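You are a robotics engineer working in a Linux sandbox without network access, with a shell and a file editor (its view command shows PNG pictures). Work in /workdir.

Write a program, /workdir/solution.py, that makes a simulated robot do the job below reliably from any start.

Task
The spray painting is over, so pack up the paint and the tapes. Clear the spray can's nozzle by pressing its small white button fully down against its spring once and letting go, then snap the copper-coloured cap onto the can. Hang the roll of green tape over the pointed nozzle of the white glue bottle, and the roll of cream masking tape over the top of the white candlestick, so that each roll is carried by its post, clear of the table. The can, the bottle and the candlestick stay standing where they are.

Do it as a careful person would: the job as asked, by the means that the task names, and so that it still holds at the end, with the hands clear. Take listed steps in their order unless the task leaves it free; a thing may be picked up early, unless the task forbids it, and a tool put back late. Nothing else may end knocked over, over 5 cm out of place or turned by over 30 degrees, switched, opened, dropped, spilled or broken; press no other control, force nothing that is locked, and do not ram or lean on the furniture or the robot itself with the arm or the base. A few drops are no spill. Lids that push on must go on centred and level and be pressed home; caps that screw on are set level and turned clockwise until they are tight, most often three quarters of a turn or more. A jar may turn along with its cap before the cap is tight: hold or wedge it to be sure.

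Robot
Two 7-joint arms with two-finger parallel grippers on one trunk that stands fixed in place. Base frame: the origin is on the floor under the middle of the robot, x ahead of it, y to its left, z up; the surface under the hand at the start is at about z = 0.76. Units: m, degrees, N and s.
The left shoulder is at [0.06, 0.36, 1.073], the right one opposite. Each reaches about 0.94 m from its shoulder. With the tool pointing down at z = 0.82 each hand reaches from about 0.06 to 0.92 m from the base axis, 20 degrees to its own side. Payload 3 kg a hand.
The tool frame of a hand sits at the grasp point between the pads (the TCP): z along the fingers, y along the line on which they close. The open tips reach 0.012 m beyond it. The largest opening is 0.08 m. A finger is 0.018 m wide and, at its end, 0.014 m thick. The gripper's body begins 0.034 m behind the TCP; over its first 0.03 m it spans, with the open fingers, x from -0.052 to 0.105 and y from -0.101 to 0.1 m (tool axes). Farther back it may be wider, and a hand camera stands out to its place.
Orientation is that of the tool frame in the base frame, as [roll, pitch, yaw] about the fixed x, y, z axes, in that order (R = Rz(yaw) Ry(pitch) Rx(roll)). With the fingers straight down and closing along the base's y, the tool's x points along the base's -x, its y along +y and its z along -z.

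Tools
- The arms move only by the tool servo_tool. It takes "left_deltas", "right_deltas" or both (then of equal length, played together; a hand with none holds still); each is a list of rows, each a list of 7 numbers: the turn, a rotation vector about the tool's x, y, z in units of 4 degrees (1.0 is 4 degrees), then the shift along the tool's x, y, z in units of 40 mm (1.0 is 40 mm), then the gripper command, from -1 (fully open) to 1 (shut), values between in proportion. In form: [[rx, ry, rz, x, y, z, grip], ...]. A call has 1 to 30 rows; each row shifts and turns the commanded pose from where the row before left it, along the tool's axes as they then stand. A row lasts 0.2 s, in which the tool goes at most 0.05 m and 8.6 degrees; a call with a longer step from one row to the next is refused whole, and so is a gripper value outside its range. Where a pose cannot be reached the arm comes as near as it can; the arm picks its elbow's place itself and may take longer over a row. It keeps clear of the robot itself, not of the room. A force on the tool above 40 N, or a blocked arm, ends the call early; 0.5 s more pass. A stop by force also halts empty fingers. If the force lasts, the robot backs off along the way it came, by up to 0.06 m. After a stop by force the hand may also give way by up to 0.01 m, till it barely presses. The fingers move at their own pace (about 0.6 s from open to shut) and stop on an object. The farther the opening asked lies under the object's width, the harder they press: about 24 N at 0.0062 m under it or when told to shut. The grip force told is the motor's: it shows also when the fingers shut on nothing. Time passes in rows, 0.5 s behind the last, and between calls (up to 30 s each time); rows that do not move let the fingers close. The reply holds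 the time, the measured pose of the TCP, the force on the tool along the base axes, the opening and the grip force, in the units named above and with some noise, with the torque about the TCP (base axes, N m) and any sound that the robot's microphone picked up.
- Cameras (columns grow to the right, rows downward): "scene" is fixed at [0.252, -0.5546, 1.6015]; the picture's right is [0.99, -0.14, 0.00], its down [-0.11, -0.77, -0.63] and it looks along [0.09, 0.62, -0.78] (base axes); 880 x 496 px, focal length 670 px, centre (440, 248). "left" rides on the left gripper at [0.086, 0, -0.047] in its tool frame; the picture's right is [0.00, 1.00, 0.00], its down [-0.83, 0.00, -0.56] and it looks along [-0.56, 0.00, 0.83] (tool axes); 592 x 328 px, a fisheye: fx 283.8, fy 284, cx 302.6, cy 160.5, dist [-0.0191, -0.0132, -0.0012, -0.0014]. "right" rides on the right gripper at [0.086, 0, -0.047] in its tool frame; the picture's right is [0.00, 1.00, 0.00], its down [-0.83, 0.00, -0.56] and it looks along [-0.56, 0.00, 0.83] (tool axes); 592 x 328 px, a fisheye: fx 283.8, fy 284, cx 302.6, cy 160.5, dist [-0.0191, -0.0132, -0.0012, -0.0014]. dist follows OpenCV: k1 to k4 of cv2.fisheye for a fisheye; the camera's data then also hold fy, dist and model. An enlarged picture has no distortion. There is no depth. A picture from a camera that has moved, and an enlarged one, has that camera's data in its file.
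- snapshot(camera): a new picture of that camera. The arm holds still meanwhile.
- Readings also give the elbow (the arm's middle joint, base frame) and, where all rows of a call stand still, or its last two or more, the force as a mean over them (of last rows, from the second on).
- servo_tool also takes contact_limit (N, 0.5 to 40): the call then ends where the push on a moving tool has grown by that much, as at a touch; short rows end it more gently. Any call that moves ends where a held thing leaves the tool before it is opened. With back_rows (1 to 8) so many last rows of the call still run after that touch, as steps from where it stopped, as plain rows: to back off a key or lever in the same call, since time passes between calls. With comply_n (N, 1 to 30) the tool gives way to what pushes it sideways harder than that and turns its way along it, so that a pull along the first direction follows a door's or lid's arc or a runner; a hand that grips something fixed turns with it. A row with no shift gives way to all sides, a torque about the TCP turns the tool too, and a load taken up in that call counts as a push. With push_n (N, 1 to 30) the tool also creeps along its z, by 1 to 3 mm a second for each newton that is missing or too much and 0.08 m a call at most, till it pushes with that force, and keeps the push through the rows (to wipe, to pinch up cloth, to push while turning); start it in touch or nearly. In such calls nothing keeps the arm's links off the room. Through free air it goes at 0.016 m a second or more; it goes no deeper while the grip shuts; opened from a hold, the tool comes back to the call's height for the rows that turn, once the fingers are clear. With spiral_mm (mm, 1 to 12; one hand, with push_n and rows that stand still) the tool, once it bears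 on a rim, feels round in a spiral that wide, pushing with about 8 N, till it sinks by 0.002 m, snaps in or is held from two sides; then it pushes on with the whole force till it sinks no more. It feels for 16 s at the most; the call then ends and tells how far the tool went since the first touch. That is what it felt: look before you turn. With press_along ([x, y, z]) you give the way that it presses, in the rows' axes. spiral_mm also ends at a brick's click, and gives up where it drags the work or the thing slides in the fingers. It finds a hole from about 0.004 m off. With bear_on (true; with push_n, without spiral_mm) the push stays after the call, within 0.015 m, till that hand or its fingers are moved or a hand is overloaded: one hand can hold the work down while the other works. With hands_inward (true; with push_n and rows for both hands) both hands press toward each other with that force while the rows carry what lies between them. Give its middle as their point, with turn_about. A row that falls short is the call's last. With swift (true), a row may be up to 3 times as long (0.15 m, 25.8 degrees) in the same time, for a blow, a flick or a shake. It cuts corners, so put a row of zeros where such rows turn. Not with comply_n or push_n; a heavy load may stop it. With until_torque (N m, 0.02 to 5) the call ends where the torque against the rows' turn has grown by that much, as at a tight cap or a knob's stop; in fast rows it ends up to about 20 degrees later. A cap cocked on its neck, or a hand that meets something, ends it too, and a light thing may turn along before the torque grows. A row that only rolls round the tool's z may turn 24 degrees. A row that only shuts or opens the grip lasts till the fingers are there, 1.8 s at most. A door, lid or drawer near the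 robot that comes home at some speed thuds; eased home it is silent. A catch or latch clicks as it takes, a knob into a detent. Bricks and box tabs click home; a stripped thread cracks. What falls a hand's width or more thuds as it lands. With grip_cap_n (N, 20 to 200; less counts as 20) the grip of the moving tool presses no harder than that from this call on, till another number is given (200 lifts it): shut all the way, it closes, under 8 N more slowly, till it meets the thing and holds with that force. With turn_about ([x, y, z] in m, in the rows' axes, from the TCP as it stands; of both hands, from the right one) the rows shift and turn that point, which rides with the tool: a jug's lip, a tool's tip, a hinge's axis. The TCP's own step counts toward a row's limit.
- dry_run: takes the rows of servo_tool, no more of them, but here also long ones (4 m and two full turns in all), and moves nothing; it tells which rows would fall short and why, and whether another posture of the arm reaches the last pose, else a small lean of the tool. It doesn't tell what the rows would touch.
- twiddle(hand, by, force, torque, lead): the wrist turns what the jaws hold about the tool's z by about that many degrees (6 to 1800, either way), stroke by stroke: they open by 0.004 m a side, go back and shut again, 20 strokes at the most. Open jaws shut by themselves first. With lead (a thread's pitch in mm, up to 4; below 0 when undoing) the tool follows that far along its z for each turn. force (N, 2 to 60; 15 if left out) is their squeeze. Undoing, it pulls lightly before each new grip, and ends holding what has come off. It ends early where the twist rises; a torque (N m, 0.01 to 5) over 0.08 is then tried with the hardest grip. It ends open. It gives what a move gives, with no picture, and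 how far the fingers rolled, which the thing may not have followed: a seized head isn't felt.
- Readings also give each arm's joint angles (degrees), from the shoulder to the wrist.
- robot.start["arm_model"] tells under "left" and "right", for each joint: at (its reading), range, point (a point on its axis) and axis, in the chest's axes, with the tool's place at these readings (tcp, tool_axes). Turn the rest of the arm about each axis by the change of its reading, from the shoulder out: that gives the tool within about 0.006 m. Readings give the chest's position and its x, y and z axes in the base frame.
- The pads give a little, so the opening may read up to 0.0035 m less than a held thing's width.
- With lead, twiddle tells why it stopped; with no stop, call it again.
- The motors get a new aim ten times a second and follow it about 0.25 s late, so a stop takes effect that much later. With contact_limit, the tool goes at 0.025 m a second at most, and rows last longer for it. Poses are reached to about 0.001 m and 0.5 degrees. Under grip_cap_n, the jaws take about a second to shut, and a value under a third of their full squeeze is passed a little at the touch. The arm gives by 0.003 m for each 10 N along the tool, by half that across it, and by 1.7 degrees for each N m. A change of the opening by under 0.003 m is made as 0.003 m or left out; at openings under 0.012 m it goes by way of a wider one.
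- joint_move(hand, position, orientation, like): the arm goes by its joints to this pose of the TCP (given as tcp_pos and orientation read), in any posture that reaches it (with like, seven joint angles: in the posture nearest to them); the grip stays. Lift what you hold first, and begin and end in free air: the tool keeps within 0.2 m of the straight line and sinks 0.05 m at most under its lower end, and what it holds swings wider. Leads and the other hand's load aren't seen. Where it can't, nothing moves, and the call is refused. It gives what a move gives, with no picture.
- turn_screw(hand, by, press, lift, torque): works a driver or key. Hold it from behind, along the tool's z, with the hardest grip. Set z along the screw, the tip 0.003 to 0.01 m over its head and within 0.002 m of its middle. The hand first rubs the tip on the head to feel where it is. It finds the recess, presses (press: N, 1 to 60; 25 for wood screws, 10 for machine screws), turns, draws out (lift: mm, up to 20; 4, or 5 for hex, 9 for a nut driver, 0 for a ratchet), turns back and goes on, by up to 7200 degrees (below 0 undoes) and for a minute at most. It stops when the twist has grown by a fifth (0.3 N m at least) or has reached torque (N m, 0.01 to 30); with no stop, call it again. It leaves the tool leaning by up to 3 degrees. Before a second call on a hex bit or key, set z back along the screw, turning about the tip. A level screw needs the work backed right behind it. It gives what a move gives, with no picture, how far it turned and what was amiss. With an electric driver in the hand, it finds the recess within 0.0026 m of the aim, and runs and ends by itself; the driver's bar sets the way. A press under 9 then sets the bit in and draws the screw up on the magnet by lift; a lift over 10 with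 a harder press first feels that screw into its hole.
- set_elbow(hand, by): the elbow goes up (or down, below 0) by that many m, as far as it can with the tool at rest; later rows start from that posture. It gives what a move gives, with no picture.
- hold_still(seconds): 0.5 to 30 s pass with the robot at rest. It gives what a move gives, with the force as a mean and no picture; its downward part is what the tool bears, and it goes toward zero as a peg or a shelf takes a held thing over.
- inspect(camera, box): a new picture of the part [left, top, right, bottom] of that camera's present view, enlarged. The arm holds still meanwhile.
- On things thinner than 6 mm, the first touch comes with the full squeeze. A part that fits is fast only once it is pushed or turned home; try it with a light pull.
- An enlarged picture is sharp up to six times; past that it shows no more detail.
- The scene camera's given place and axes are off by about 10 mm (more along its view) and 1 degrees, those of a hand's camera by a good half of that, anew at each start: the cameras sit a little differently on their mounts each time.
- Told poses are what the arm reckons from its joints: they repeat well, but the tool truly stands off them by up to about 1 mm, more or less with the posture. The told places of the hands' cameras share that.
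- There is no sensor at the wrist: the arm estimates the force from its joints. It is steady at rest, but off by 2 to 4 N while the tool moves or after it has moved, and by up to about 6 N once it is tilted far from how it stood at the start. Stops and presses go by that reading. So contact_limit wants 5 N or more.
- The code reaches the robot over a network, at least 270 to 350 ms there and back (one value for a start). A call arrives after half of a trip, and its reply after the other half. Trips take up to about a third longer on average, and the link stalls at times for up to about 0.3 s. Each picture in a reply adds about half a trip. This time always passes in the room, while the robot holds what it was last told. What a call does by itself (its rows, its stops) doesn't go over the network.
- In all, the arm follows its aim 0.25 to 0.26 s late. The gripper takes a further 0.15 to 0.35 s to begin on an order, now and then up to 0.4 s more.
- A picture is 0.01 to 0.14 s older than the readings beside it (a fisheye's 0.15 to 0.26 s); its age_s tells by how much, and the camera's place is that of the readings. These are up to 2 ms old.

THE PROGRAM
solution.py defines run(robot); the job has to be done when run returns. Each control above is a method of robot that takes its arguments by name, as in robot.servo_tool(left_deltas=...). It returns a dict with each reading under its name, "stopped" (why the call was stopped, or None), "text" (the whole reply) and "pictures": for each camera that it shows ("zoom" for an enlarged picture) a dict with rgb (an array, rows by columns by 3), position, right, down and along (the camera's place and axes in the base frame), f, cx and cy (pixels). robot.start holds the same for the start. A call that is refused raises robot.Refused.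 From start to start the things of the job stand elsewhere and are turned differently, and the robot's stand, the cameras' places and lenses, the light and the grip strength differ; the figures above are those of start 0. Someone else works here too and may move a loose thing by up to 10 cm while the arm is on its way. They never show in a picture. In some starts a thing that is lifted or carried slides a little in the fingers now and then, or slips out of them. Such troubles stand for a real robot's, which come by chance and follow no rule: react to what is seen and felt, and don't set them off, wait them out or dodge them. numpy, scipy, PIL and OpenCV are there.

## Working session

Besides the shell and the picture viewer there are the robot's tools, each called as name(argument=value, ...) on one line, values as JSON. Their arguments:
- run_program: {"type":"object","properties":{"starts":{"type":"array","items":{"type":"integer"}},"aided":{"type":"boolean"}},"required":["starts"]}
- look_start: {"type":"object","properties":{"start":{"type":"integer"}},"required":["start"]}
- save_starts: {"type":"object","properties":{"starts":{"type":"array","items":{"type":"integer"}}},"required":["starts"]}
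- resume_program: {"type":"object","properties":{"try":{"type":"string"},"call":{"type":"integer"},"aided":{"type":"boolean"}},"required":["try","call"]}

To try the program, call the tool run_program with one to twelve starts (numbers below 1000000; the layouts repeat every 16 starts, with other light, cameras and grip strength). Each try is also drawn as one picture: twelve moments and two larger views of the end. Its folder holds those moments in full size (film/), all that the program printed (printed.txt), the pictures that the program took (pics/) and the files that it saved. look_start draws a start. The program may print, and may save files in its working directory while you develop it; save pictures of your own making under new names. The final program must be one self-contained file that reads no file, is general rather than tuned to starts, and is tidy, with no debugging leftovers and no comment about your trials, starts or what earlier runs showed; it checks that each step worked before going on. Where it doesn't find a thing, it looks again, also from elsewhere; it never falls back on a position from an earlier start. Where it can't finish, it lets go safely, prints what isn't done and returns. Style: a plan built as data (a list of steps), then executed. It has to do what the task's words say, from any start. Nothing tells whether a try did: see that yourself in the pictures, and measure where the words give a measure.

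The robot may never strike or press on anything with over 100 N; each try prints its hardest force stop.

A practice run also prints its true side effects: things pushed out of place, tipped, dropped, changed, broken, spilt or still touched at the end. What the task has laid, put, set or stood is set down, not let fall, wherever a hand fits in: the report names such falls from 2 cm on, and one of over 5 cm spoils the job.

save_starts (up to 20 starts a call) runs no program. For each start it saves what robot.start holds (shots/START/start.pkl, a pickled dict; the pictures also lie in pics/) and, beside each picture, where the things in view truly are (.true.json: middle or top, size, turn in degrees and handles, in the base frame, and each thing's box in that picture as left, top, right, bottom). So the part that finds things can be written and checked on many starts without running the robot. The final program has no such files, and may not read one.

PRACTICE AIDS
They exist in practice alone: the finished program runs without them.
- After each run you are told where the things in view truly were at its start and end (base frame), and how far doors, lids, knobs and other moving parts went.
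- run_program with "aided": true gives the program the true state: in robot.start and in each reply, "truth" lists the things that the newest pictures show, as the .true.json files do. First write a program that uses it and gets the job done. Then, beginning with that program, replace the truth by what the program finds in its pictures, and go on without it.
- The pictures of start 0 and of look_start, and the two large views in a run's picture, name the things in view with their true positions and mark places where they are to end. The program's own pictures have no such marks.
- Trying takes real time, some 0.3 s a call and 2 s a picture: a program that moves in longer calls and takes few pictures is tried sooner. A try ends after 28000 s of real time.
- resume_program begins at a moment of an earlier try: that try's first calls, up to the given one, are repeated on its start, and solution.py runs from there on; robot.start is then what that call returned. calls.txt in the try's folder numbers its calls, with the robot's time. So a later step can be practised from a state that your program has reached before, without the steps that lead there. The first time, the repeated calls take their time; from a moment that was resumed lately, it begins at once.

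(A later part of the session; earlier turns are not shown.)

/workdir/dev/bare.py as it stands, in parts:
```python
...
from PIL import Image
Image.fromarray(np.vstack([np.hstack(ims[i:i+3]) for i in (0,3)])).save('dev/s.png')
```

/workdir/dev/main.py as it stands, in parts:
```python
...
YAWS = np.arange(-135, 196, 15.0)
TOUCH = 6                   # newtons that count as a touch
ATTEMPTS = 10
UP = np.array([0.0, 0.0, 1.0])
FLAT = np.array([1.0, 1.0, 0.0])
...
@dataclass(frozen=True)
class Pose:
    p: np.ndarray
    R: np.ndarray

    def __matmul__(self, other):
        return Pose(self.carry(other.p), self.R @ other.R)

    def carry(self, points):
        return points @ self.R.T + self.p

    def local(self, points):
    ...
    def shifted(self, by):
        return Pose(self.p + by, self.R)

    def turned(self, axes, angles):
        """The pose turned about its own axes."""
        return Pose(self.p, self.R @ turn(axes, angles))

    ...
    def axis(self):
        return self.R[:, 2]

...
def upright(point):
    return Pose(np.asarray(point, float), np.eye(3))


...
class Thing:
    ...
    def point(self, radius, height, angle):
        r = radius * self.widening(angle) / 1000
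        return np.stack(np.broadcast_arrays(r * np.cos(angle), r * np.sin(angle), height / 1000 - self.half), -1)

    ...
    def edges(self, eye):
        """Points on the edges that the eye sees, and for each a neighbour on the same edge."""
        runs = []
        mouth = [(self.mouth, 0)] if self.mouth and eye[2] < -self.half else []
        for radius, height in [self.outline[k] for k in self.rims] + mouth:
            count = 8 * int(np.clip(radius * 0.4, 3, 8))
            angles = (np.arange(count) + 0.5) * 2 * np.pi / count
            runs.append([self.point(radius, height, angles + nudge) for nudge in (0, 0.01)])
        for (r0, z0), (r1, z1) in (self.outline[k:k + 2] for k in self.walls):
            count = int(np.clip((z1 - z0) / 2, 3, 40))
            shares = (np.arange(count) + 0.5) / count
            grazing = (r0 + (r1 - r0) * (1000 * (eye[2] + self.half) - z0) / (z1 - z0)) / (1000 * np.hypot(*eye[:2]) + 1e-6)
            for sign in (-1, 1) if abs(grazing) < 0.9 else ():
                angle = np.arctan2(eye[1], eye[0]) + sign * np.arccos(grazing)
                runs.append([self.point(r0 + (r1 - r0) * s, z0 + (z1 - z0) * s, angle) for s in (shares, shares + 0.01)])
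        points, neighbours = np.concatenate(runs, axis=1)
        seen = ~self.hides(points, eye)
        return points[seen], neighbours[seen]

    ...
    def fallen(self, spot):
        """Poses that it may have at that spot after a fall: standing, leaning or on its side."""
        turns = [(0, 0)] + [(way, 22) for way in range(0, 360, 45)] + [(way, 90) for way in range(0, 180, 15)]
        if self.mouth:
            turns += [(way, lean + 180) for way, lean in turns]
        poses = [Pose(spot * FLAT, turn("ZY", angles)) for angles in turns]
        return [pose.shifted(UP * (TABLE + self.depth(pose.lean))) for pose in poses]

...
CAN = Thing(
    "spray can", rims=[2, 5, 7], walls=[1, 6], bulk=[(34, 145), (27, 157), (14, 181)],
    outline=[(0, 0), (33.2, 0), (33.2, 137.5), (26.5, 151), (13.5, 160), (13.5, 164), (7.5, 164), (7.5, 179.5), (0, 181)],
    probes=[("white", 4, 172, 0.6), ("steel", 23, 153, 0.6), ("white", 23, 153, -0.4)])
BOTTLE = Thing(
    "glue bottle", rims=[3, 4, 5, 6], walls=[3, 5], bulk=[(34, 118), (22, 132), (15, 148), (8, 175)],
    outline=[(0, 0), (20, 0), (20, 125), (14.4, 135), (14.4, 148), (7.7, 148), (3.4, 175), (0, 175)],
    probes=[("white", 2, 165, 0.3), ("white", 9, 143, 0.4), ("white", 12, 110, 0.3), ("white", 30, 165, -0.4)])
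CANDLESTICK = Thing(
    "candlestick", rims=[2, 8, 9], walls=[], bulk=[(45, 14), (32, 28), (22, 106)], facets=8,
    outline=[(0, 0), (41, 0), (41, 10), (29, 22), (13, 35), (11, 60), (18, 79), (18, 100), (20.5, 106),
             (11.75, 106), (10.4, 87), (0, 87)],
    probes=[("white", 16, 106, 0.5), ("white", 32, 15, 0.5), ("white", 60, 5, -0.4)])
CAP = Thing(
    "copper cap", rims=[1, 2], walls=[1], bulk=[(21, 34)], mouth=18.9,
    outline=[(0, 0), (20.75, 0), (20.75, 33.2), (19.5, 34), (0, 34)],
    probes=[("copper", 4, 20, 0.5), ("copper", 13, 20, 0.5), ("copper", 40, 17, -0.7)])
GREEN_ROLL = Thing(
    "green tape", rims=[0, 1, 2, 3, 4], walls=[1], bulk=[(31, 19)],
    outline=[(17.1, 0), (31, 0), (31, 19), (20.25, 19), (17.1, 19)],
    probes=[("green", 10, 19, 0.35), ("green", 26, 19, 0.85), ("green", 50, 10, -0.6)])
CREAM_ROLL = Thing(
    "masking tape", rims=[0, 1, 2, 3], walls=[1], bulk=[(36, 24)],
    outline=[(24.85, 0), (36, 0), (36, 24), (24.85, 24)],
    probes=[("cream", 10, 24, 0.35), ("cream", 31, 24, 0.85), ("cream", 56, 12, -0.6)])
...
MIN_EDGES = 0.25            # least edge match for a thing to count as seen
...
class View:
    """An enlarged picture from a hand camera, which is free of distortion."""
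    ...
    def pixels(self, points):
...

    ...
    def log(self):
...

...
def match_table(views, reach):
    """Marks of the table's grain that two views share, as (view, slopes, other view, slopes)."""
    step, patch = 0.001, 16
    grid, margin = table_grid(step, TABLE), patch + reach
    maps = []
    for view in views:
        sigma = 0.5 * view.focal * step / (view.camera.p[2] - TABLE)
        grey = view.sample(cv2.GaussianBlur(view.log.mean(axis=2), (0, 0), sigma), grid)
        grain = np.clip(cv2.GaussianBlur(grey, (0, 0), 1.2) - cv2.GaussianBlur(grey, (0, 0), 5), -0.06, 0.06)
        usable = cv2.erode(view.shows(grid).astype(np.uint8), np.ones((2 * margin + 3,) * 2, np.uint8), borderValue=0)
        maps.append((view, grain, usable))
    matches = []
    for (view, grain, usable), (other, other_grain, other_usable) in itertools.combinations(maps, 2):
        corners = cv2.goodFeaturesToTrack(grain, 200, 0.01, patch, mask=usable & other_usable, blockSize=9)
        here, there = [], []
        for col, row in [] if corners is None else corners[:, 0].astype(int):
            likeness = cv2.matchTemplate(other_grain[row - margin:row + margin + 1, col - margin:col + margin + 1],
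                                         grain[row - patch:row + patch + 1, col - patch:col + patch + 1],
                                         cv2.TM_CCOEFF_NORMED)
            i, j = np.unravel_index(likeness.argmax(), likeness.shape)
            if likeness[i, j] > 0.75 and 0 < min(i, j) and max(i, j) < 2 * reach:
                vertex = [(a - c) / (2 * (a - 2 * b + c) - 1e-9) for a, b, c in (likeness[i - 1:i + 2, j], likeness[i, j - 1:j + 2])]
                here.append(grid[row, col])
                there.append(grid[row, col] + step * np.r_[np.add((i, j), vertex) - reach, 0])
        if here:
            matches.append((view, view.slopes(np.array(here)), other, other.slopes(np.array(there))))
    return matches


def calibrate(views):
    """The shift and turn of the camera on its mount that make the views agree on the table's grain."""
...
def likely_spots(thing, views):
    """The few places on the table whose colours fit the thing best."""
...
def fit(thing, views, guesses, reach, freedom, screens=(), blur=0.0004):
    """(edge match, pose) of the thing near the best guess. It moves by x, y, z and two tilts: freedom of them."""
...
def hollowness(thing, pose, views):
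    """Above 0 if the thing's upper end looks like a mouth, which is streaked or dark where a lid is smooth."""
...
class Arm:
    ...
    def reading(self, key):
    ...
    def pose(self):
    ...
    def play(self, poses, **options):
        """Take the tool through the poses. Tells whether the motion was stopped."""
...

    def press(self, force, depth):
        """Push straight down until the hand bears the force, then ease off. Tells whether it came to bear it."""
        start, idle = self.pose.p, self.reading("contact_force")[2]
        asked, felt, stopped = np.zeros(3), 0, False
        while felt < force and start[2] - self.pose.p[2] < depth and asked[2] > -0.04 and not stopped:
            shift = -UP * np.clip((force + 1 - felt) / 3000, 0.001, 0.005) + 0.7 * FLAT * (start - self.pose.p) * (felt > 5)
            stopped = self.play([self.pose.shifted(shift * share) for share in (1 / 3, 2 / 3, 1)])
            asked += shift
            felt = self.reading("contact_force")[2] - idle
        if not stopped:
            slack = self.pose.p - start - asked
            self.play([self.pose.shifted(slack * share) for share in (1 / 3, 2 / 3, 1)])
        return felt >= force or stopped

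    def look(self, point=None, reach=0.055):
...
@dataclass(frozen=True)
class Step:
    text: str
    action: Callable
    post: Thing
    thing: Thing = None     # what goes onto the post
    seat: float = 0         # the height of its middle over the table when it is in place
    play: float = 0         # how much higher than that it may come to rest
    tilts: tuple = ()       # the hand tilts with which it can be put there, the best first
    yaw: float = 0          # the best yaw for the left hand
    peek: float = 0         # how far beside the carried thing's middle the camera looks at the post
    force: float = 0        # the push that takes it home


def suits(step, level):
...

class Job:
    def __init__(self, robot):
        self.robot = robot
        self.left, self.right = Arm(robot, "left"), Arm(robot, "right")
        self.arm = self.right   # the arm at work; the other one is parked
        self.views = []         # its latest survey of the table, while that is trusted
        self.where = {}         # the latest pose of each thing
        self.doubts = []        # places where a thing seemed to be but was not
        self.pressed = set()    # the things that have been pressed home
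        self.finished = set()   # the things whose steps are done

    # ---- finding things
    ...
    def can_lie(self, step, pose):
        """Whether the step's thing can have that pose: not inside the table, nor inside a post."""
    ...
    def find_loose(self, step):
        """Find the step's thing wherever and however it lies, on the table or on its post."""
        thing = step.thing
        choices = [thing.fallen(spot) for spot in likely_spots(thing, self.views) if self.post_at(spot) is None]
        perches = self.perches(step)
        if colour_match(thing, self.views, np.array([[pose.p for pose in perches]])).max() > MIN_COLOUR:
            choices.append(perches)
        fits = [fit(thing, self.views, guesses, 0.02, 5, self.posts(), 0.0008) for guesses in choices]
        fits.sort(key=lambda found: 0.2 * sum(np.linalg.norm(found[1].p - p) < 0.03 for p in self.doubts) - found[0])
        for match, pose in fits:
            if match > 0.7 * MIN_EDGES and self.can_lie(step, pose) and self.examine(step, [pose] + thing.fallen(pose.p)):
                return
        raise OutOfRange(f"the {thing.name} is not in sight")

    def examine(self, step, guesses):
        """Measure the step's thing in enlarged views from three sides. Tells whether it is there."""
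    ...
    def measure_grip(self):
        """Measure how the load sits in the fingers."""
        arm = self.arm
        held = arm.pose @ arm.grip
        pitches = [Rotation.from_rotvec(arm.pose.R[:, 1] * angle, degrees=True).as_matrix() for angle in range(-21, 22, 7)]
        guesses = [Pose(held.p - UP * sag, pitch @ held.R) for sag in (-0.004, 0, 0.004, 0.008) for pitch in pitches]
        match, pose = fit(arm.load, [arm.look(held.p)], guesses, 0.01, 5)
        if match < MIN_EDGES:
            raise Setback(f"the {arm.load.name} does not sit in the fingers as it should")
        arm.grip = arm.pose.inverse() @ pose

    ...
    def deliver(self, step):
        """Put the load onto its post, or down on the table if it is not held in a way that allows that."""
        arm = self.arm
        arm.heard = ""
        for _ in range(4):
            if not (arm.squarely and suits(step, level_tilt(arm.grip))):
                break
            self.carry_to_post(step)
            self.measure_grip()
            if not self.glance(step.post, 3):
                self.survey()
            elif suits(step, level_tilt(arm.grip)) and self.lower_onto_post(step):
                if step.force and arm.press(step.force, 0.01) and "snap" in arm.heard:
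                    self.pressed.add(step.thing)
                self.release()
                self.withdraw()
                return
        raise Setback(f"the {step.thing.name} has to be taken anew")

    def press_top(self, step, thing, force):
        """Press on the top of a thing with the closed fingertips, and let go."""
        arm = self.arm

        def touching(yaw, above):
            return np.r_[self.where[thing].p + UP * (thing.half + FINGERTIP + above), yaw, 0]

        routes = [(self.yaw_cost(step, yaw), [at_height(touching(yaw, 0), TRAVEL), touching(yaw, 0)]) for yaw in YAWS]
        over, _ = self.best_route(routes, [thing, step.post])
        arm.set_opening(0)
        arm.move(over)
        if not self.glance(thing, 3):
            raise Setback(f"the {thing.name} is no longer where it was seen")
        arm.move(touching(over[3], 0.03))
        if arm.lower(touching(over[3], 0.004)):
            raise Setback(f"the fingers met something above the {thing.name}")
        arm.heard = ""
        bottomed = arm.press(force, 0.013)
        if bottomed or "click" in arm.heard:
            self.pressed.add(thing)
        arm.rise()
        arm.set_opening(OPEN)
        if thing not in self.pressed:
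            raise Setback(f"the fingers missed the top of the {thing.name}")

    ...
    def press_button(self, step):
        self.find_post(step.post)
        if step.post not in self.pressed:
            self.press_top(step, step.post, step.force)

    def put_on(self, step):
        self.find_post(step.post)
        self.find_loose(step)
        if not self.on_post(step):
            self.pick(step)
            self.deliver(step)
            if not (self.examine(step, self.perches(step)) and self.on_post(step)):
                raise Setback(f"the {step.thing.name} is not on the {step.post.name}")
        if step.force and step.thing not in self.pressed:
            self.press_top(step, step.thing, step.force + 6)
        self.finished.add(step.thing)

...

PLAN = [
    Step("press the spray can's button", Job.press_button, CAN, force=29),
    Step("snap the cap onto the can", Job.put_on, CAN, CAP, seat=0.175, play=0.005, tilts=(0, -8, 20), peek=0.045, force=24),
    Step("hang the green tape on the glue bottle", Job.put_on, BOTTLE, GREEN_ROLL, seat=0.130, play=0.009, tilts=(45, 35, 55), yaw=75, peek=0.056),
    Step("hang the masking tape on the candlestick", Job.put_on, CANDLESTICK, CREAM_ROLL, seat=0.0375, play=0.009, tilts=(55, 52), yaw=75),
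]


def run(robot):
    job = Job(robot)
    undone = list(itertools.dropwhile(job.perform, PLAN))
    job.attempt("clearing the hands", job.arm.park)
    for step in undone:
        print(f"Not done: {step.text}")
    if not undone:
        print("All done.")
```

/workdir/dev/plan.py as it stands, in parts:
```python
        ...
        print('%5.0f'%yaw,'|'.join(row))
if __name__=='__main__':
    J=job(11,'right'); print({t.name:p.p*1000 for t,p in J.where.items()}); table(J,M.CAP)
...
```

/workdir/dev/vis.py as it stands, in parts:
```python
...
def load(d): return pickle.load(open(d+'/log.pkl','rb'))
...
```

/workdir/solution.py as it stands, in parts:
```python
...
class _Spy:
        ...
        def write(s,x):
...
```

```bash
cd /workdir; cp dev/main.py dev/main_v2.py; python3 - <<'E'
p='/workdir/dev/main.py'; s=open(p).read()
def rep(a,b):
    global s
    assert s.count(a)==1,(s.count(a),a)
    s=s.replace(a,b)
rep('''            grazing = (r0 + (r1 - r0) * (1000 * (eye[2] + self.half) - z0) / (z1 - z0)) / (1000 * np.hypot(*eye[:2]) + 1e-6)
''','''            radius_at_eye = r0 + (r1 - r0) * (1000 * (eye[2] + self.half) - z0) / (z1 - z0)
            grazing = radius_at_eye / (1000 * np.hypot(*eye[:2]) + 1e-6)
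''')
rep('''                runs.append([self.point(r0 + (r1 - r0) * s, z0 + (z1 - z0) * s, angle) for s in (shares, shares + 0.01)])
''','''                runs.append([self.point(r0 + (r1 - r0) * share, z0 + (z1 - z0) * share, angle)
                             for share in (shares, shares + 0.01)])
''')
rep('''    outline=[(0, 0), (33.2, 0), (33.2, 137.5), (26.5, 151), (13.5, 160), (13.5, 164), (7.5, 164), (7.5, 179.5), (0, 181)],
''','''    outline=[(0, 0), (33.2, 0), (33.2, 137.5), (26.5, 151), (13.5, 160), (13.5, 164), (7.5, 164), (7.5, 179.5),
             (0, 181)],
''')
rep('''                vertex = [(a - c) / (2 * (a - 2 * b + c) - 1e-9) for a, b, c in (likeness[i - 1:i + 2, j], likeness[i, j - 1:j + 2])]
''','''                vertex = [(a - c) / (2 * (a - 2 * b + c) - 1e-9)
                          for a, b, c in (likeness[i - 1:i + 2, j], likeness[i, j - 1:j + 2])]
''')
rep('''    def press(self, force, depth):
        """Push straight down until the hand bears the force, then ease off. Tells whether it came to bear it."""
        start, idle = self.pose.p, self.reading("contact_force")[2]
        asked, felt, stopped = np.zeros(3), 0, False
        while felt < force and start[2] - self.pose.p[2] < depth and asked[2] > -0.04 and not stopped:
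            shift = -UP * np.clip((force + 1 - felt) / 3000, 0.001, 0.005) + 0.7 * FLAT * (start - self.pose.p) * (felt > 5)
            stopped = self.play([self.pose.shifted(shift * share) for share in (1 / 3, 2 / 3, 1)])
            asked += shift
            felt = self.reading("contact_force")[2] - idle
        if not stopped:
            slack = self.pose.p - start - asked
            self.play([self.pose.shifted(slack * share) for share in (1 / 3, 2 / 3, 1)])
        return felt >= force or stopped
''','''    def nudge(self, shift):
        return self.play([self.pose.shifted(shift * share) for share in (1 / 3, 2 / 3, 1)])

    def press(self, force, sound, depth):
        """Push down with the force, or harder until the sound comes, and ease off. Tells whether the push was borne."""
        start, idle = self.pose.p, self.reading("contact_force")[2]
        asked, felt = np.zeros(3), 0
        while felt < (force if sound in self.heard else HARDEST_PUSH):
            drift = self.pose.p - start
            if drift[2] < -depth or asked[2] < -0.04:
                break
            shift = -UP * np.clip((force + 1 - felt) / 3000, 0.001, 0.005) - 0.7 * FLAT * drift * (felt > 5)
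            if self.nudge(shift):
                return True
            asked += shift
            felt = self.reading("contact_force")[2] - idle
        self.nudge(self.pose.p - start - asked)
        return felt >= force
''')
rep('''TOUCH = 6                   # newtons that count as a touch
''','''TOUCH = 6                   # newtons that count as a touch
HARDEST_PUSH = 33           # newtons
''')
rep('''ATTEMPTS = 10
''','''ATTEMPTS = 10               # for each step
''')
rep('''            if match > 0.7 * MIN_EDGES and self.can_lie(step, pose) and self.examine(step, [pose] + thing.fallen(pose.p)):
                return
''','''            plausible = match > 0.7 * MIN_EDGES and self.can_lie(step, pose)
            if plausible and self.examine(step, [pose] + thing.fallen(pose.p)):
                return
''')
rep('''        pitches = [Rotation.from_rotvec(arm.pose.R[:, 1] * angle, degrees=True).as_matrix() for angle in range(-21, 22, 7)]
''','''        pitches = Rotation.from_rotvec(np.outer(range(-21, 22, 7), arm.pose.R[:, 1]), degrees=True).as_matrix()
''')
rep('''    force: float = 0        # the push that takes it home
''','''    force: float = 0        # the push that takes it home
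    sound: str = ""         # what is heard when it goes home
''')
rep('''                if step.force and arm.press(step.force, 0.01) and "snap" in arm.heard:
''','''                if step.force and arm.press(step.force, step.sound, 0.01) and step.sound in arm.heard:
''')
rep('''    def press_top(self, step, thing, force):''','''    def press_top(self, step, thing):''')
rep('''        bottomed = arm.press(force, 0.013)
        if bottomed or "click" in arm.heard:
''','''        if arm.press(step.force, step.sound, 0.013) or step.sound in arm.heard:
''')
rep('''self.press_top(step, step.post, step.force)''','''self.press_top(step, step.post)''')
rep('''self.press_top(step, step.thing, step.force + 6)''','''self.press_top(step, step.thing)''')
a=s.index('PLAN = [\n'); b=s.index('def run(robot)')
s=s[:a]+'''PLAN = [
    Step("press the spray can's button", Job.press_button, CAN,
         force=29, sound="click"),
    Step("snap the cap onto the can", Job.put_on, CAN, CAP,
         seat=0.175, play=0.005, tilts=(0, -8, 20), peek=0.045, force=24, sound="snap"),
    Step("hang the green tape on the glue bottle", Job.put_on, BOTTLE, GREEN_ROLL,
         seat=0.130, play=0.009, tilts=(45, 35, 55), yaw=75, peek=0.056),
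    Step("hang the masking tape on the candlestick", Job.put_on, CANDLESTICK, CREAM_ROLL,
         seat=0.0375, play=0.009, tilts=(55, 52), yaw=75),
]


'''+s[b:]
rep('''class Job:
    def __init__''','''class Job:
    """What is known of the table, and the ways to work on it."""

    def __init__''')
rep('''class Step:
    text: str''','''class Step:
    """One entry of the plan."""
    text: str''')
rep('''class Pose:
    p: np.ndarray''','''class Pose:
    """A position p and a rotation matrix R."""
    p: np.ndarray''')
open(p,'w').write(s)
E
awk 'length>120{print FNR": "length": "$0}' dev/main.py; python3 -m py_compile dev/main.py && cp dev/main.py solution.py && cp dev/main.py dev/main_v3.py
```

```text
(no output)
```

run_program(starts=[28,29,30,31,32,33,34,35])

```text
start 28: the program ran to its end; ended at 299 s after 161 calls; force stops 0; side effects: none; picture: runs/014_start28/film.png
truly, at the start (base frame, m): spray button middle [0.481, -0.135, 0.934], slid to -0.0 (shut 0.0, open 0.003); copper spray can middle [0.481, -0.135, 0.842], turned 29.0 degrees; insulating tape middle [0.366, -0.21, 0.769], turned -98.0 degrees; glue bottle middle [0.589, -0.311, 0.847], turned 89.0 degrees; masking tape middle [0.453, 0.171, 0.772], turned 116.0 degrees; white candlestick middle [0.543, 0.039, 0.813], turned -97.0 degrees; sponge middle [0.62, -0.46, 0.776]; glaze pot middle [0.78, -0.4, 0.778], turned -90.0 degrees; teaspoon middle [0.77, -0.26, 0.767], turned -10.0 degrees; lid middle [0.91, -0.27, 0.839], turned -90.0 degrees; round mirror middle [0.61, -0.08, 0.761], turned -90.0 degrees
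truly, at the end (base frame, m): spray button middle [0.479, -0.136, 0.934], slid to -0.0 (shut 0.0, open 0.003); copper spray can middle [0.479, -0.136, 0.842], turned 29.0 degrees; insulating tape middle [0.589, -0.31, 0.89], turned -90.0 degrees; glue bottle middle [0.589, -0.311, 0.847], turned 89.0 degrees; masking tape middle [0.543, 0.039, 0.798], turned 117.0 degrees; white candlestick middle [0.543, 0.039, 0.813], turned -97.0 degrees; cake stand middle [0.614, 0.621, 0.875], turned -90.0 degrees; spray can cap middle [0.479, -0.136, 0.935], turned -90.0 degrees; bead trim middle [0.546, 0.503, 0.772]; sponge middle [0.62, -0.46, 0.776]
truly, parts that move: spray button slides from 0 (shut) to 3 (open) mm: -0 at the start, -0 to 3 on the way, -0 at the end
All done.

start 29: the program ran to its end; ended at 281 s after 151 calls; force stops 0; side effects: none; picture: runs/014_start29/film.png
truly, at the start (base frame, m): spray button middle [0.434, -0.092, 0.934], slid to -0.0 (shut 0.0, open 0.003); copper spray can middle [0.434, -0.092, 0.842], turned 91.0 degrees; insulating tape middle [0.319, -0.251, 0.769], turned 157.0 degrees; glue bottle middle [0.532, -0.167, 0.847], turned -53.0 degrees; masking tape middle [0.336, 0.217, 0.772], turned 144.0 degrees; white candlestick middle [0.482, 0.095, 0.813], turned 179.0 degrees; sponge middle [0.57, -0.41, 0.776]; glaze pot middle [0.73, -0.35, 0.778], turned -90.0 degrees; glue stick middle [0.621, 0.152, 0.764], turned -95.0 degrees; glue stick middle [0.62, 0.13, 0.764], turned -93.0 degrees; glass candlestick middle [0.8, 0.18, 0.813], turned -90.0 degrees; glue stick middle [0.617, 0.107, 0.764], turned -91.0 degrees; glue stick middle [0.616, 0.185, 0.764], turned -85.0 degrees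; lid middle [0.86, -0.22, 0.839], turned -90.0 degrees; glue stick middle [0.617, 0.086, 0.764], turned -88.0 degrees; teaspoon middle [0.72, -0.21, 0.767], turned -10.0 degrees
truly, at the end (base frame, m): spray button middle [0.431, -0.092, 0.934], slid to -0.0 (shut 0.0, open 0.003); copper spray can middle [0.431, -0.092, 0.842], turned 91.0 degrees; insulating tape middle [0.532, -0.167, 0.89], turned 127.0 degrees; glue bottle middle [0.532, -0.167, 0.847], turned -53.0 degrees; masking tape middle [0.482, 0.095, 0.798], turned 154.0 degrees; white candlestick middle [0.482, 0.095, 0.813], turned 179.0 degrees; cake stand middle [0.564, 0.671, 0.875], turned -90.0 degrees; sponge middle [0.57, -0.41, 0.776]; bead trim middle [0.496, 0.554, 0.772]; spray can cap middle [0.431, -0.092, 0.935], turned -29.0 degrees; gem middle [0.629, 0.337, 0.767], turned -168.0 degrees
truly, parts that move: spray button slides from 0 (shut) to 3 (open) mm: -0 at the start, -0 to 3 on the way, -0 at the end
All done.

start 30: the program ran to its end; ended at 294 s after 150 calls; force stops 0; side effects: none; picture: runs/014_start30/film.png
truly, at the start (base frame, m): spray button middle [0.413, -0.117, 0.934], slid to -0.0 (shut 0.0, open 0.003); copper spray can middle [0.413, -0.117, 0.842], turned -90.0 degrees; insulating tape middle [0.344, -0.295, 0.769], turned -116.0 degrees; glue bottle middle [0.524, -0.294, 0.847], turned -58.0 degrees; masking tape middle [0.307, 0.162, 0.772], turned -89.0 degrees; white candlestick middle [0.52, 0.1, 0.813], turned -90.0 degrees; sponge middle [0.62, -0.41, 0.776]; glaze pot middle [0.78, -0.35, 0.778], turned -90.0 degrees; glue stick middle [0.668, 0.107, 0.764], turned -91.0 degrees; glue stick middle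 [0.67, 0.129, 0.764], turned -94.0 degrees; glue stick middle [0.671, 0.152, 0.764], turned -95.0 degrees; glue stick middle [0.667, 0.086, 0.764], turned -88.0 degrees; glue stick middle [0.666, 0.185, 0.764], turned -85.0 degrees; polishing cloth middle [0.693, -0.582, 0.761], its own corners [[0.583, -0.489, 0.762], [0.598, -0.686, 0.761], [0.796, -0.672, 0.761], [0.781, -0.475, 0.762]], 100% lying open
truly, at the end (base frame, m): spray button middle [0.413, -0.117, 0.934], slid to -0.0 (shut 0.0, open 0.003); copper spray can middle [0.413, -0.117, 0.842], turned -89.0 degrees; insulating tape middle [0.524, -0.294, 0.89], turned -119.0 degrees; glue bottle middle [0.524, -0.294, 0.847], turned -58.0 degrees; masking tape middle [0.52, 0.1, 0.798], turned -59.0 degrees; white candlestick middle [0.52, 0.099, 0.813], turned -90.0 degrees; spray can cap middle [0.413, -0.117, 0.935], turned -59.0 degrees; cake stand middle [0.614, 0.671, 0.875], turned -90.0 degrees; bead trim middle [0.546, 0.553, 0.772]; sponge middle [0.62, -0.41, 0.776]
truly, parts that move: spray button slides from 0 (shut) to 3 (open) mm: -0 at the start, -0 to 3 on the way, -0 at the end
All done.

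start 31: the program ran to its end; ended at 360 s after 187 calls; force stops 0; side effects: none; picture: runs/014_start31/film.png
truly, at the start (base frame, m): spray button middle [0.459, 0.002, 0.934], slid to -0.0 (shut 0.0, open 0.003); copper spray can middle [0.459, 0.002, 0.842], turned -136.0 degrees; insulating tape middle [0.388, -0.192, 0.769], turned 148.0 degrees; glue bottle middle [0.545, -0.168, 0.847], turned 58.0 degrees; masking tape middle [0.376, 0.268, 0.772], turned -132.0 degrees; white candlestick middle [0.535, 0.194, 0.813], turned 179.0 degrees; glue stick middle [0.666, 0.285, 0.764], turned -85.0 degrees; gem middle [0.682, 0.343, 0.767], turned -83.0 degrees; glue stick middle [0.671, 0.252, 0.764], turned -95.0 degrees; gem middle [0.683, 0.39, 0.767], turned -126.0 degrees; glue stick middle [0.67, 0.229, 0.764], turned -94.0 degrees; sponge middle [0.62, -0.31, 0.776]; gem middle [0.726, 0.344, 0.767], turned -85.0 degrees; glue stick middle [0.668, 0.207, 0.764], turned -91.0 degrees; gem tray middle [0.705, 0.39, 0.766], turned -90.0 degrees; gem middle [0.679, 0.436, 0.767], turned -168.0 degrees
truly, at the end (base frame, m): spray button middle [0.459, 0.002, 0.934], slid to -0.0 (shut 0.0, open 0.003); copper spray can middle [0.459, 0.002, 0.842], turned -135.0 degrees; insulating tape middle [0.545, -0.168, 0.89], turned 151.0 degrees; glue bottle middle [0.545, -0.168, 0.847], turned 58.0 degrees; masking tape middle [0.535, 0.193, 0.798], turned -128.0 degrees; white candlestick middle [0.535, 0.194, 0.813], turned 179.0 degrees; sponge middle [0.62, -0.31, 0.776]
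truly, parts that move: spray button slides from 0 (shut) to 3 (open) mm: -0 at the start, -0 to 3 on the way, -0 at the end
hang the masking tape on the candlestick: the masking tape is no longer in the fingers
All done.

start 32: the program ran to its end; ended at 287 s after 150 calls; force stops 0; side effects: none; picture: runs/014_start32/film.png
truly, at the start (base frame, m): spray button middle [0.442, -0.065, 0.934], slid to -0.0 (shut 0.0, open 0.003); copper spray can middle [0.442, -0.065, 0.842], turned -153.0 degrees; insulating tape middle [0.238, -0.181, 0.769], turned -76.0 degrees; glue bottle middle [0.48, -0.273, 0.847], turned -68.0 degrees; masking tape middle [0.355, 0.218, 0.772], turned 37.0 degrees; white candlestick middle [0.487, 0.112, 0.813], turned 58.0 degrees; sponge middle [0.57, -0.41, 0.776]; glaze pot middle [0.73, -0.35, 0.778], turned -90.0 degrees; teaspoon middle [0.72, -0.21, 0.767], turned -10.0 degrees; lid middle [0.86, -0.22, 0.839], turned -90.0 degrees; round mirror middle [0.56, -0.03, 0.761], turned -90.0 degrees; bead jar middle [0.86, -0.22, 0.801], turned -90.0 degrees; glass plate middle [0.73, -0.06, 0.769], turned -90.0 degrees; price sticker middle [0.73, -0.06, 0.765], turned -75.0 degrees
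truly, at the end (base frame, m): spray button middle [0.442, -0.065, 0.934], slid to -0.0 (shut 0.0, open 0.003); copper spray can middle [0.442, -0.065, 0.842], turned -153.0 degrees; insulating tape middle [0.48, -0.273, 0.89], turned -150.0 degrees; glue bottle middle [0.48, -0.273, 0.847], turned -68.0 degrees; masking tape middle [0.487, 0.111, 0.798], turned 53.0 degrees; white candlestick middle [0.487, 0.112, 0.813], turned 59.0 degrees; cake stand middle [0.564, 0.671, 0.875], turned -90.0 degrees; sponge middle [0.57, -0.41, 0.776]; bead trim middle [0.496, 0.554, 0.772]; spray can cap middle [0.442, -0.065, 0.935], turned -90.0 degrees; gem middle [0.629, 0.337, 0.767], turned -168.0 degrees
truly, parts that move: spray button slides from 0 (shut) to 3 (open) mm: -0 at the start, -0 to 3 on the way, -0 at the end
All done.

start 33: the program ran to its end; ended at 344 s after 177 calls; force stops 0; side effects: none; picture: runs/014_start33/film.png
truly, at the start (base frame, m): spray button middle [0.484, -0.032, 0.934], slid to -0.0 (shut 0.0, open 0.003); copper spray can middle [0.484, -0.032, 0.842], turned 114.0 degrees; insulating tape middle [0.381, -0.085, 0.769], turned -73.0 degrees; glue bottle middle [0.579, -0.164, 0.847], turned -168.0 degrees; masking tape middle [0.304, 0.147, 0.772], turned 19.0 degrees; white candlestick middle [0.52, 0.1, 0.813], turned -90.0 degrees; gem middle [0.682, 0.243, 0.767], turned -83.0 degrees; glue stick middle [0.666, 0.185, 0.764], turned -85.0 degrees; glue stick middle [0.671, 0.152, 0.764], turned -95.0 degrees; gem middle [0.726, 0.244, 0.767], turned -85.0 degrees; glue stick middle [0.67, 0.129, 0.764], turned -94.0 degrees; gem middle [0.683, 0.29, 0.767], turned -126.0 degrees; glue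 stick middle [0.668, 0.107, 0.764], turned -91.0 degrees; gem middle [0.731, 0.288, 0.767], turned -125.0 degrees; gem tray middle [0.705, 0.29, 0.766], turned -90.0 degrees; glue stick middle [0.667, 0.086, 0.764], turned -88.0 degrees
truly, at the end (base frame, m): spray button middle [0.484, -0.032, 0.934], slid to -0.0 (shut 0.0, open 0.003); copper spray can middle [0.484, -0.032, 0.842], turned 115.0 degrees; insulating tape middle [0.579, -0.163, 0.89], turned -57.0 degrees; glue bottle middle [0.579, -0.164, 0.848], turned -168.0 degrees; masking tape middle [0.521, 0.099, 0.798], turned 49.0 degrees; white candlestick middle [0.52, 0.1, 0.813], turned -90.0 degrees; cake stand middle [0.614, 0.671, 0.875], turned -90.0 degrees; bead trim middle [0.546, 0.553, 0.772]; sponge middle [0.62, -0.41, 0.776]
truly, parts that move: spray button slides from 0 (shut) to 3 (open) mm: -0 at the start, -0 to 3 on the way, -0 at the end
snap the cap onto the can: the copper cap is not on the spray can
All done.

start 34: the program ran to its end; ended at 299 s after 151 calls; force stops 0; side effects: none; picture: runs/014_start34/film.png
truly, at the start (base frame, m): spray button middle [0.487, -0.054, 0.934], slid to -0.0 (shut 0.0, open 0.003); copper spray can middle [0.487, -0.054, 0.842], turned -161.0 degrees; insulating tape middle [0.346, -0.277, 0.769], turned -73.0 degrees; glue bottle middle [0.528, -0.187, 0.847], turned -56.0 degrees; masking tape middle [0.412, 0.102, 0.772], turned 78.0 degrees; white candlestick middle [0.524, 0.084, 0.813], turned -85.0 degrees; sponge middle [0.62, -0.46, 0.776]
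truly, at the end (base frame, m): spray button middle [0.485, -0.054, 0.934], slid to -0.0 (shut 0.0, open 0.003); copper spray can middle [0.485, -0.054, 0.842], turned -161.0 degrees; insulating tape middle [0.528, -0.187, 0.89], turned -90.0 degrees; glue bottle middle [0.528, -0.187, 0.847], turned -56.0 degrees; masking tape middle [0.524, 0.084, 0.798], turned 32.0 degrees; white candlestick middle [0.525, 0.084, 0.813], turned -85.0 degrees; cake stand middle [0.614, 0.621, 0.875], turned -90.0 degrees; bead trim middle [0.546, 0.504, 0.772]; sponge middle [0.62, -0.46, 0.776]; spray can cap middle [0.485, -0.054, 0.935], turned -90.0 degrees
truly, parts that move: spray button slides from 0 (shut) to 3 (open) mm: -0 at the start, -0 to 3 on the way, -0 at the end
All done.

start 35: the program ran to its end; ended at 291 s after 151 calls; force stops 0; side effects: none; picture: runs/014_start35/film.png
truly, at the start (base frame, m): spray button middle [0.409, 0.042, 0.934], slid to -0.0 (shut 0.0, open 0.003); copper spray can middle [0.409, 0.042, 0.842], turned 162.0 degrees; insulating tape middle [0.311, -0.094, 0.769], turned -149.0 degrees; glue bottle middle [0.547, -0.183, 0.847], turned 16.0 degrees; masking tape middle [0.377, 0.292, 0.772], turned 135.0 degrees; white candlestick middle [0.47, 0.15, 0.813], turned -90.0 degrees; glue stick middle [0.616, 0.235, 0.764], turned -85.0 degrees; gem middle [0.632, 0.293, 0.767], turned -83.0 degrees; glue stick middle [0.621, 0.202, 0.764], turned -95.0 degrees; glue stick middle [0.62, 0.18, 0.764], turned -93.0 degrees; gem middle [0.633, 0.34, 0.767], turned -126.0 degrees; glue stick middle [0.617, 0.157, 0.764], turned -91.0 degrees; round mirror middle [0.56, 0.02, 0.761], turned -90.0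 degrees; glue stick middle [0.617, 0.136, 0.764], turned -88.0 degrees; gem middle [0.676, 0.294, 0.767], turned -85.0 degrees; gem tray middle [0.655, 0.34, 0.766], turned -90.0 degrees
truly, at the end (base frame, m): spray button middle [0.409, 0.043, 0.934], slid to -0.0 (shut 0.0, open 0.003); copper spray can middle [0.409, 0.043, 0.842], turned 162.0 degrees; insulating tape middle [0.547, -0.183, 0.89], turned -164.0 degrees; glue bottle middle [0.547, -0.183, 0.847], turned 16.0 degrees; masking tape middle [0.47, 0.15, 0.798], turned 135.0 degrees; white candlestick middle [0.47, 0.15, 0.813], turned -90.0 degrees; sponge middle [0.57, -0.36, 0.776]; cake stand middle [0.564, 0.721, 0.875], turned -90.0 degrees; bead trim middle [0.496, 0.604, 0.772]; gem middle [0.629, 0.387, 0.767], turned -168.0 degrees; gem middle [0.633, 0.34, 0.767], turned -126.0 degrees
truly, parts that move: spray button slides from 0 (shut) to 3 (open) mm: -0 at the start, -0 to 3 on the way, -0 at the end
All done.
```

```bash
cd /workdir; ls runs/014_start33/pics | tr '\n' ' '; echo; grep -n "inspect" runs/014_start33/calls.txt | tr '\n' ';' | cut -c1-1200; echo; ls runs/014_start33/film; head -c 600 runs/014_start33/pics/$(ls runs/014_start33/pics | grep json | tail -1)
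```

```text
000_left.json 000_left.png 000_right.json 000_right.png 000_scene.json 000_scene.png 008_zoom.json 008_zoom.png 010_zoom.json 010_zoom.png 013_zoom.json 013_zoom.png 015_zoom.json 015_zoom.png 018_zoom.json 018_zoom.png 020_zoom.json 020_zoom.png 023_zoom.json 023_zoom.png 027_zoom.json 027_zoom.png 048_zoom.json 048_zoom.png 050_zoom.json 050_zoom.png 053_zoom.json 053_zoom.png 060_zoom.json 060_zoom.png 063_zoom.json 063_zoom.png 068_zoom.json 068_zoom.png 069_zoom.json 069_zoom.png 087_zoom.json 087_zoom.png 089_zoom.json 089_zoom.png 091_zoom.json 091_zoom.png 097_zoom.json 097_zoom.png 100_zoom.json 100_zoom.png 102_zoom.json 102_zoom.png 104_zoom.json 104_zoom.png 107_zoom.json 107_zoom.png 109_zoom.json 109_zoom.png 111_zoom.json 111_zoom.png 114_zoom.json 114_zoom.png 116_zoom.json 116_zoom.png 118_zoom.json 118_zoom.png 123_zoom.json 123_zoom.png 126_zoom.json 126_zoom.png 128_zoom.json 128_zoom.png 134_zoom.json 134_zoom.png 138_zoom.json 138_zoom.png 141_zoom.json 141_zoom.png 142_zoom.json 142_zoom.png 152_zoom.json 152_zoom.png 154_zoom.json 154_zoom.png 157_zoom.json 157_zoom.png 161_zoom.json 161_zoom.png 163_zoom.json 163_zoom.png 165_zoom.json 165_zoom.png 168_zoom.json 168_zoom.png 170_zoom.json 170_zoom.png 172_zoom.json 172_zoom.png 174_zoom.json 174_zoom.png 177_zoom.json 177_zoom.png 179_zoom.json 179_zoom.png 181_zoom.json 181_zoom.png 187_zoom.json 187_zoom.png 190_zoom.json 190_zoom.png 193_zoom.json 193_zoom.png 195_zoom.json 195_zoom.png 204_zoom.json 204_zoom.png 207_zoom.json 207_zoom.png 209_zoom.json 209_zoom.png 
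6:6 12.2 s inspect;8:8 15.3 s inspect;10:10 18.8 s inspect;12:12 22.4 s inspect;14:14 25.9 s inspect;16:16 28.5 s inspect;18:18 31.1 s inspect;21:21 46.5 s inspect;37:37 74.8 s inspect;39:39 77.9 s inspect;41:41 81.6 s inspect;46:46 96.3 s inspect;49:49 100.6 s inspect;52:52 109.1 s inspect;53:53 109.7 s inspect;68:68 129.9 s inspect;70:70 133.1 s inspect;72:72 136.1 s inspect;77:77 145.5 s inspect;79:79 148.0 s inspect;81:81 150.6 s inspect;83:83 153.4 s inspect;85:85 157.0 s inspect;87:87 159.5 s inspect;89:89 162.1 s inspect;91:91 174.7 s inspect;93:93 177.5 s inspect;95:95 180.8 s inspect;99:99 192.6 s inspect;101:101 195.1 s inspect;103:103 199.4 s inspect;108:108 213.3 s inspect;111:111 217.8 s inspect;114:114 224.5 s inspect;115:115 225.3 s inspect;124:124 238.8 s inspect;126:126 242.9 s inspect;128:128 245.6 s inspect;132:132 252.4 s inspect;134:134 254.9 s inspect;136:136 257.6 s inspect;138:138 260.5 s inspect;140:140 263.3 s inspect;142:142 265.9 s inspect;144:144 268.3 s inspect;146:146 284.6 s inspect;148:148 287.1 s inspect;150:150 290.9 s inspect;155:155 304.6 s inspect;158:158 309.1 s inspect;161:161 315.2 s inspect;162:162 315.9 s inspect;171:171 331.2 s inspect;17

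00_0s.png
01_18s.png
02_42s.png
03_64s.png
04_87s.png
05_109s.png
06_130s.png
07_157s.png
08_195s.png
09_245s.png
10_299s.png
11_344s.png
{"position": [0.4963, 0.0337, 1.2397], "right": [0.2545, 0.967, 0.0028], "down": [0.9566, -0.2523, 0.1463], "along": [0.1421, -0.0345, -0.9892], "f": 2092.6, "cx": -29.7, "cy": 595.9, "age_s": 0.225}
```

```bash
cd /workdir; cat > dev/mont.py <<'E'
import sys,cv2,numpy as np
def tile(p,s=300):
    im=cv2.imread(p); k=s/max(im.shape[:2]); im=cv2.resize(im,None,fx=k,fy=k,interpolation=cv2.INTER_AREA)
    t=np.zeros((s,s,3),np.uint8); t[:im.shape[0],:im.shape[1]]=im
    cv2.putText(t,p.split('/')[1].split('_')[-1]+' '+p.split('/')[-1][:3],(4,16),0,0.5,(0,255,255),1); return t
def sheet(ps,n,out,s=300):
    T=[tile(p,s) for p in ps]; T+=[T[0]*0]*(-len(T)%n)
    cv2.imwrite(out,np.vstack([np.hstack(T[i:i+n]) for i in range(0,len(T),n)]))
if __name__=='__main__':
    sheet(['runs/%s/pics/%03d_zoom.png'%(sys.argv[1],int(k)) for k in sys.argv[2:]],4,'dev/s.png',330)
E
python3 dev/mont.py 014_start33 68 69 87 89 91 114 116 118; sed -n 53,68p runs/014_start33/calls.txt | tr '\n' ';'
```

```text
53 109.7 s inspect;54 111.0 s servo_tool;55 112.0 s servo_tool;56 113.7 s servo_tool;57 115.6 s servo_tool;58 117.0 s servo_tool;59 118.4 s servo_tool;60 119.8 s servo_tool;61 121.2 s servo_tool;62 122.6 s servo_tool;63 124.0 s servo_tool;64 125.4 s servo_tool;65 126.6 s servo_tool;66 127.8 s servo_tool;67 129.6 s servo_tool;68 129.9 s inspect;
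```

View /workdir/dev/s.png

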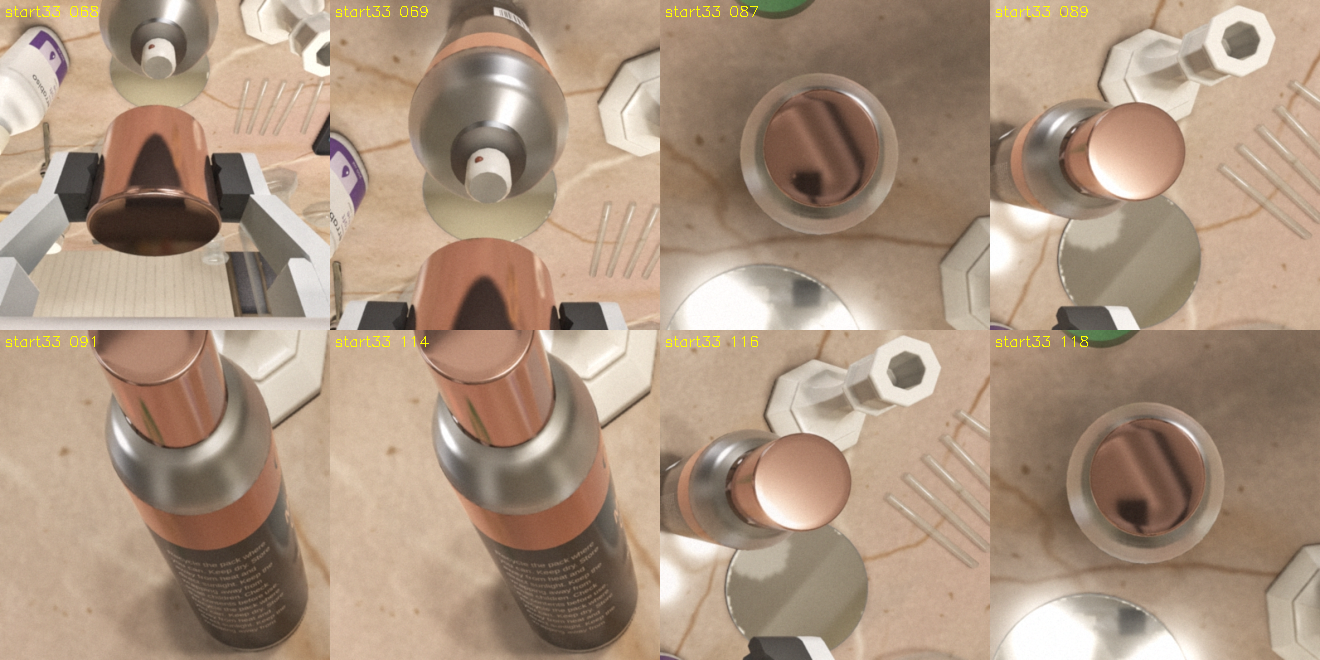

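```bash
cd /workdir; cat > dev/rp.py <<'E'
import sys,json,glob,cv2,numpy as np
sys.path.insert(0,'dev'); import main as M
np.set_printoptions(precision=1,suppress=True,linewidth=200)
def pic(run,k):
    d=json.load(open(f'runs/{run}/pics/{k:03d}_zoom.json')); d['rgb']=cv2.imread(f'runs/{run}/pics/{k:03d}_zoom.png')[...,::-1].copy(); return d
def ids(run): return sorted(int(p.split('/')[-1][:3]) for p in glob.glob(f'runs/{run}/pics/*_zoom.json'))
def cal(run):
    V=[M.View(pic(run,k),np.zeros(6),False) for k in ids(run)[:7]]; return M.calibrate(V),V
E
python3 - <<'E'
import sys; sys.path.insert(0,'/workdir/dev')
from rp import *
run='014_start33'; e,V=cal(run)
for ks in ((48,50,53),(87,89,91),(114,116,118)):
    W=[M.View(pic(run,k),e,False) for k in ks]
    if ks[0]==48:
        g=M.CAP.fallen(M.likely_spots(M.CAP,V)[0])
    else: g=[M.upright([0.484,-0.032,0.935+a]) for a in (0,.006,.012,.018,.024)]
    m,p=M.fit(M.CAP,W,g,0.012,5,[(M.CAN,M.upright([0.484,-0.032,0.8505]))],0.0007)
    if p.axis[2]<0: p=p.turned('x',180)
    print(ks,round(m,2),p.p*1000,round(p.lean),'hollow',[round(float(M.hollowness(M.CAP,p,[w])),2) for w in W])
E
```

```text
(48, 50, 53) 0.53 [350.1 -11.7 776.6] 1 hollow [0.01, -0.17, -1.11]
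(87, 89, 91) 0.43 [484.2 -32.3 934.3] 2 hollow [0.7, -0.69, 0.0]
(114, 116, 118) 0.41 [484.2 -32.4 933.6] 3 hollow [0.0, -0.68, 0.65]
```

```bash
cd /workdir; cat > dev/capset.py <<'E'
import sys,glob,pickle,re; sys.path.insert(0,'dev')
from rp import *
S=[]
for f in sorted(glob.glob('runs/*/log.pkl')):
    try: L=pickle.load(open(f,'rb'))
    except Exception as x: continue
    last=None
    for i,e in enumerate(L):
        if not isinstance(e,dict) or 'fits' not in e: break
        if 'examine' not in e['tag'] or 'camera' not in e: continue
        fs=[x for x in e['fits'] if x[0]=='copper cap']
        if not fs or fs[0][3]<0.25: continue
        p=M.Pose(fs[0][1],fs[0][2])
        t=None
        for e2 in L[max(0,i-2):i+5]:
            for tt in e2['truth']:
                if tt['name']=='spray can cap' and np.linalg.norm(np.array(tt['centre'][:2])-p.p[:2])<0.006 and t is None: t=tt
        if t is None: continue
        S.append(dict(run=f.split('/')[1],i=i,pic=e['pic'],camera=e['camera'],p=p.p,R=p.R,tilt=t['tilt'],t=t))
pickle.dump(S,open('dev/capset.pkl','wb'))
import collections
print(len(S),collections.Counter((round(s['tilt']/30)*30,s['p'][2]>0.9) for s in S)); print(S[0]['t']); print([s['t'] for s in S if 60<s['tilt']<120][:1])
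E
python3 dev/capset.py
```

```text
210 Counter({(0, np.False_): 108, (90, np.False_): 45, (0, np.True_): 36, (180, np.False_): 21})
{'name': 'spray can cap', 'centre': [0.3, -0.01, 0.777], 'size': [0.042, 0.041, 0.034], 'yaw': -90.0, 'tilt': 0, 'foot_top_z': [0.76, 0.794]}
[{'name': 'spray can cap', 'centre': [0.353, -0.008, 0.781], 'size': [0.042, 0.041, 0.034], 'yaw': -15.0, 'tilt': 90, 'foot_top_z': [0.755, 0.807]}]
```

```bash
cd /workdir; cat > dev/capfeat.py <<'E'
import sys,pickle; sys.path.insert(0,'dev')
from rp import *
S=pickle.load(open('dev/capset.pkl','rb')); C=M.CAP
def view(s):
    v=M.View(s['pic'],np.zeros(6),False); v.camera=M.Pose(*s['camera']); return v
def crop(v,pose,s=110):
    c=v.pixels(pose.p[None,None])[0,0]; r=0.032*v.focal/np.linalg.norm(pose.p-v.camera.p)
    A=np.array([[s/2/r,0,s/2-c[0]*s/2/r],[0,s/2/r,s/2-c[1]*s/2/r]]); return cv2.warpAffine(cv2.GaussianBlur(v.rgb,(0,0),max(r/s,0.3)),A,(s,s))[...,::-1].copy()
if __name__=='__main__':
    rows=[]
    for s in S:
        if 30<s['tilt']<150: continue
        v=view(s); p=M.Pose(s['p'],s['R']); p=p if p.axis[2]>0 else p.turned('x',180)
        rows.append((s['tilt']>90,M.hollowness(C,p,[v]),crop(v,p),s['run'],s['i']))
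    up=sorted([r for r in rows if not r[0]],key=lambda r:-r[1])[:33]; dn=sorted([r for r in rows if r[0]],key=lambda r:r[1])
    T=[]
    for r in up+dn:
        t=r[2]; cv2.putText(t,'%s %.1f'%('UD'[r[0]],r[1]),(2,12),0,0.45,(255,255,0),1); T.append(t)
    T+=[T[0]*0]*(-len(T)%11); cv2.imwrite('dev/s.png',np.vstack([np.hstack(T[i:i+11]) for i in range(0,len(T),11)]))
E
python3 dev/capfeat.py
```

```text
(no output)
```

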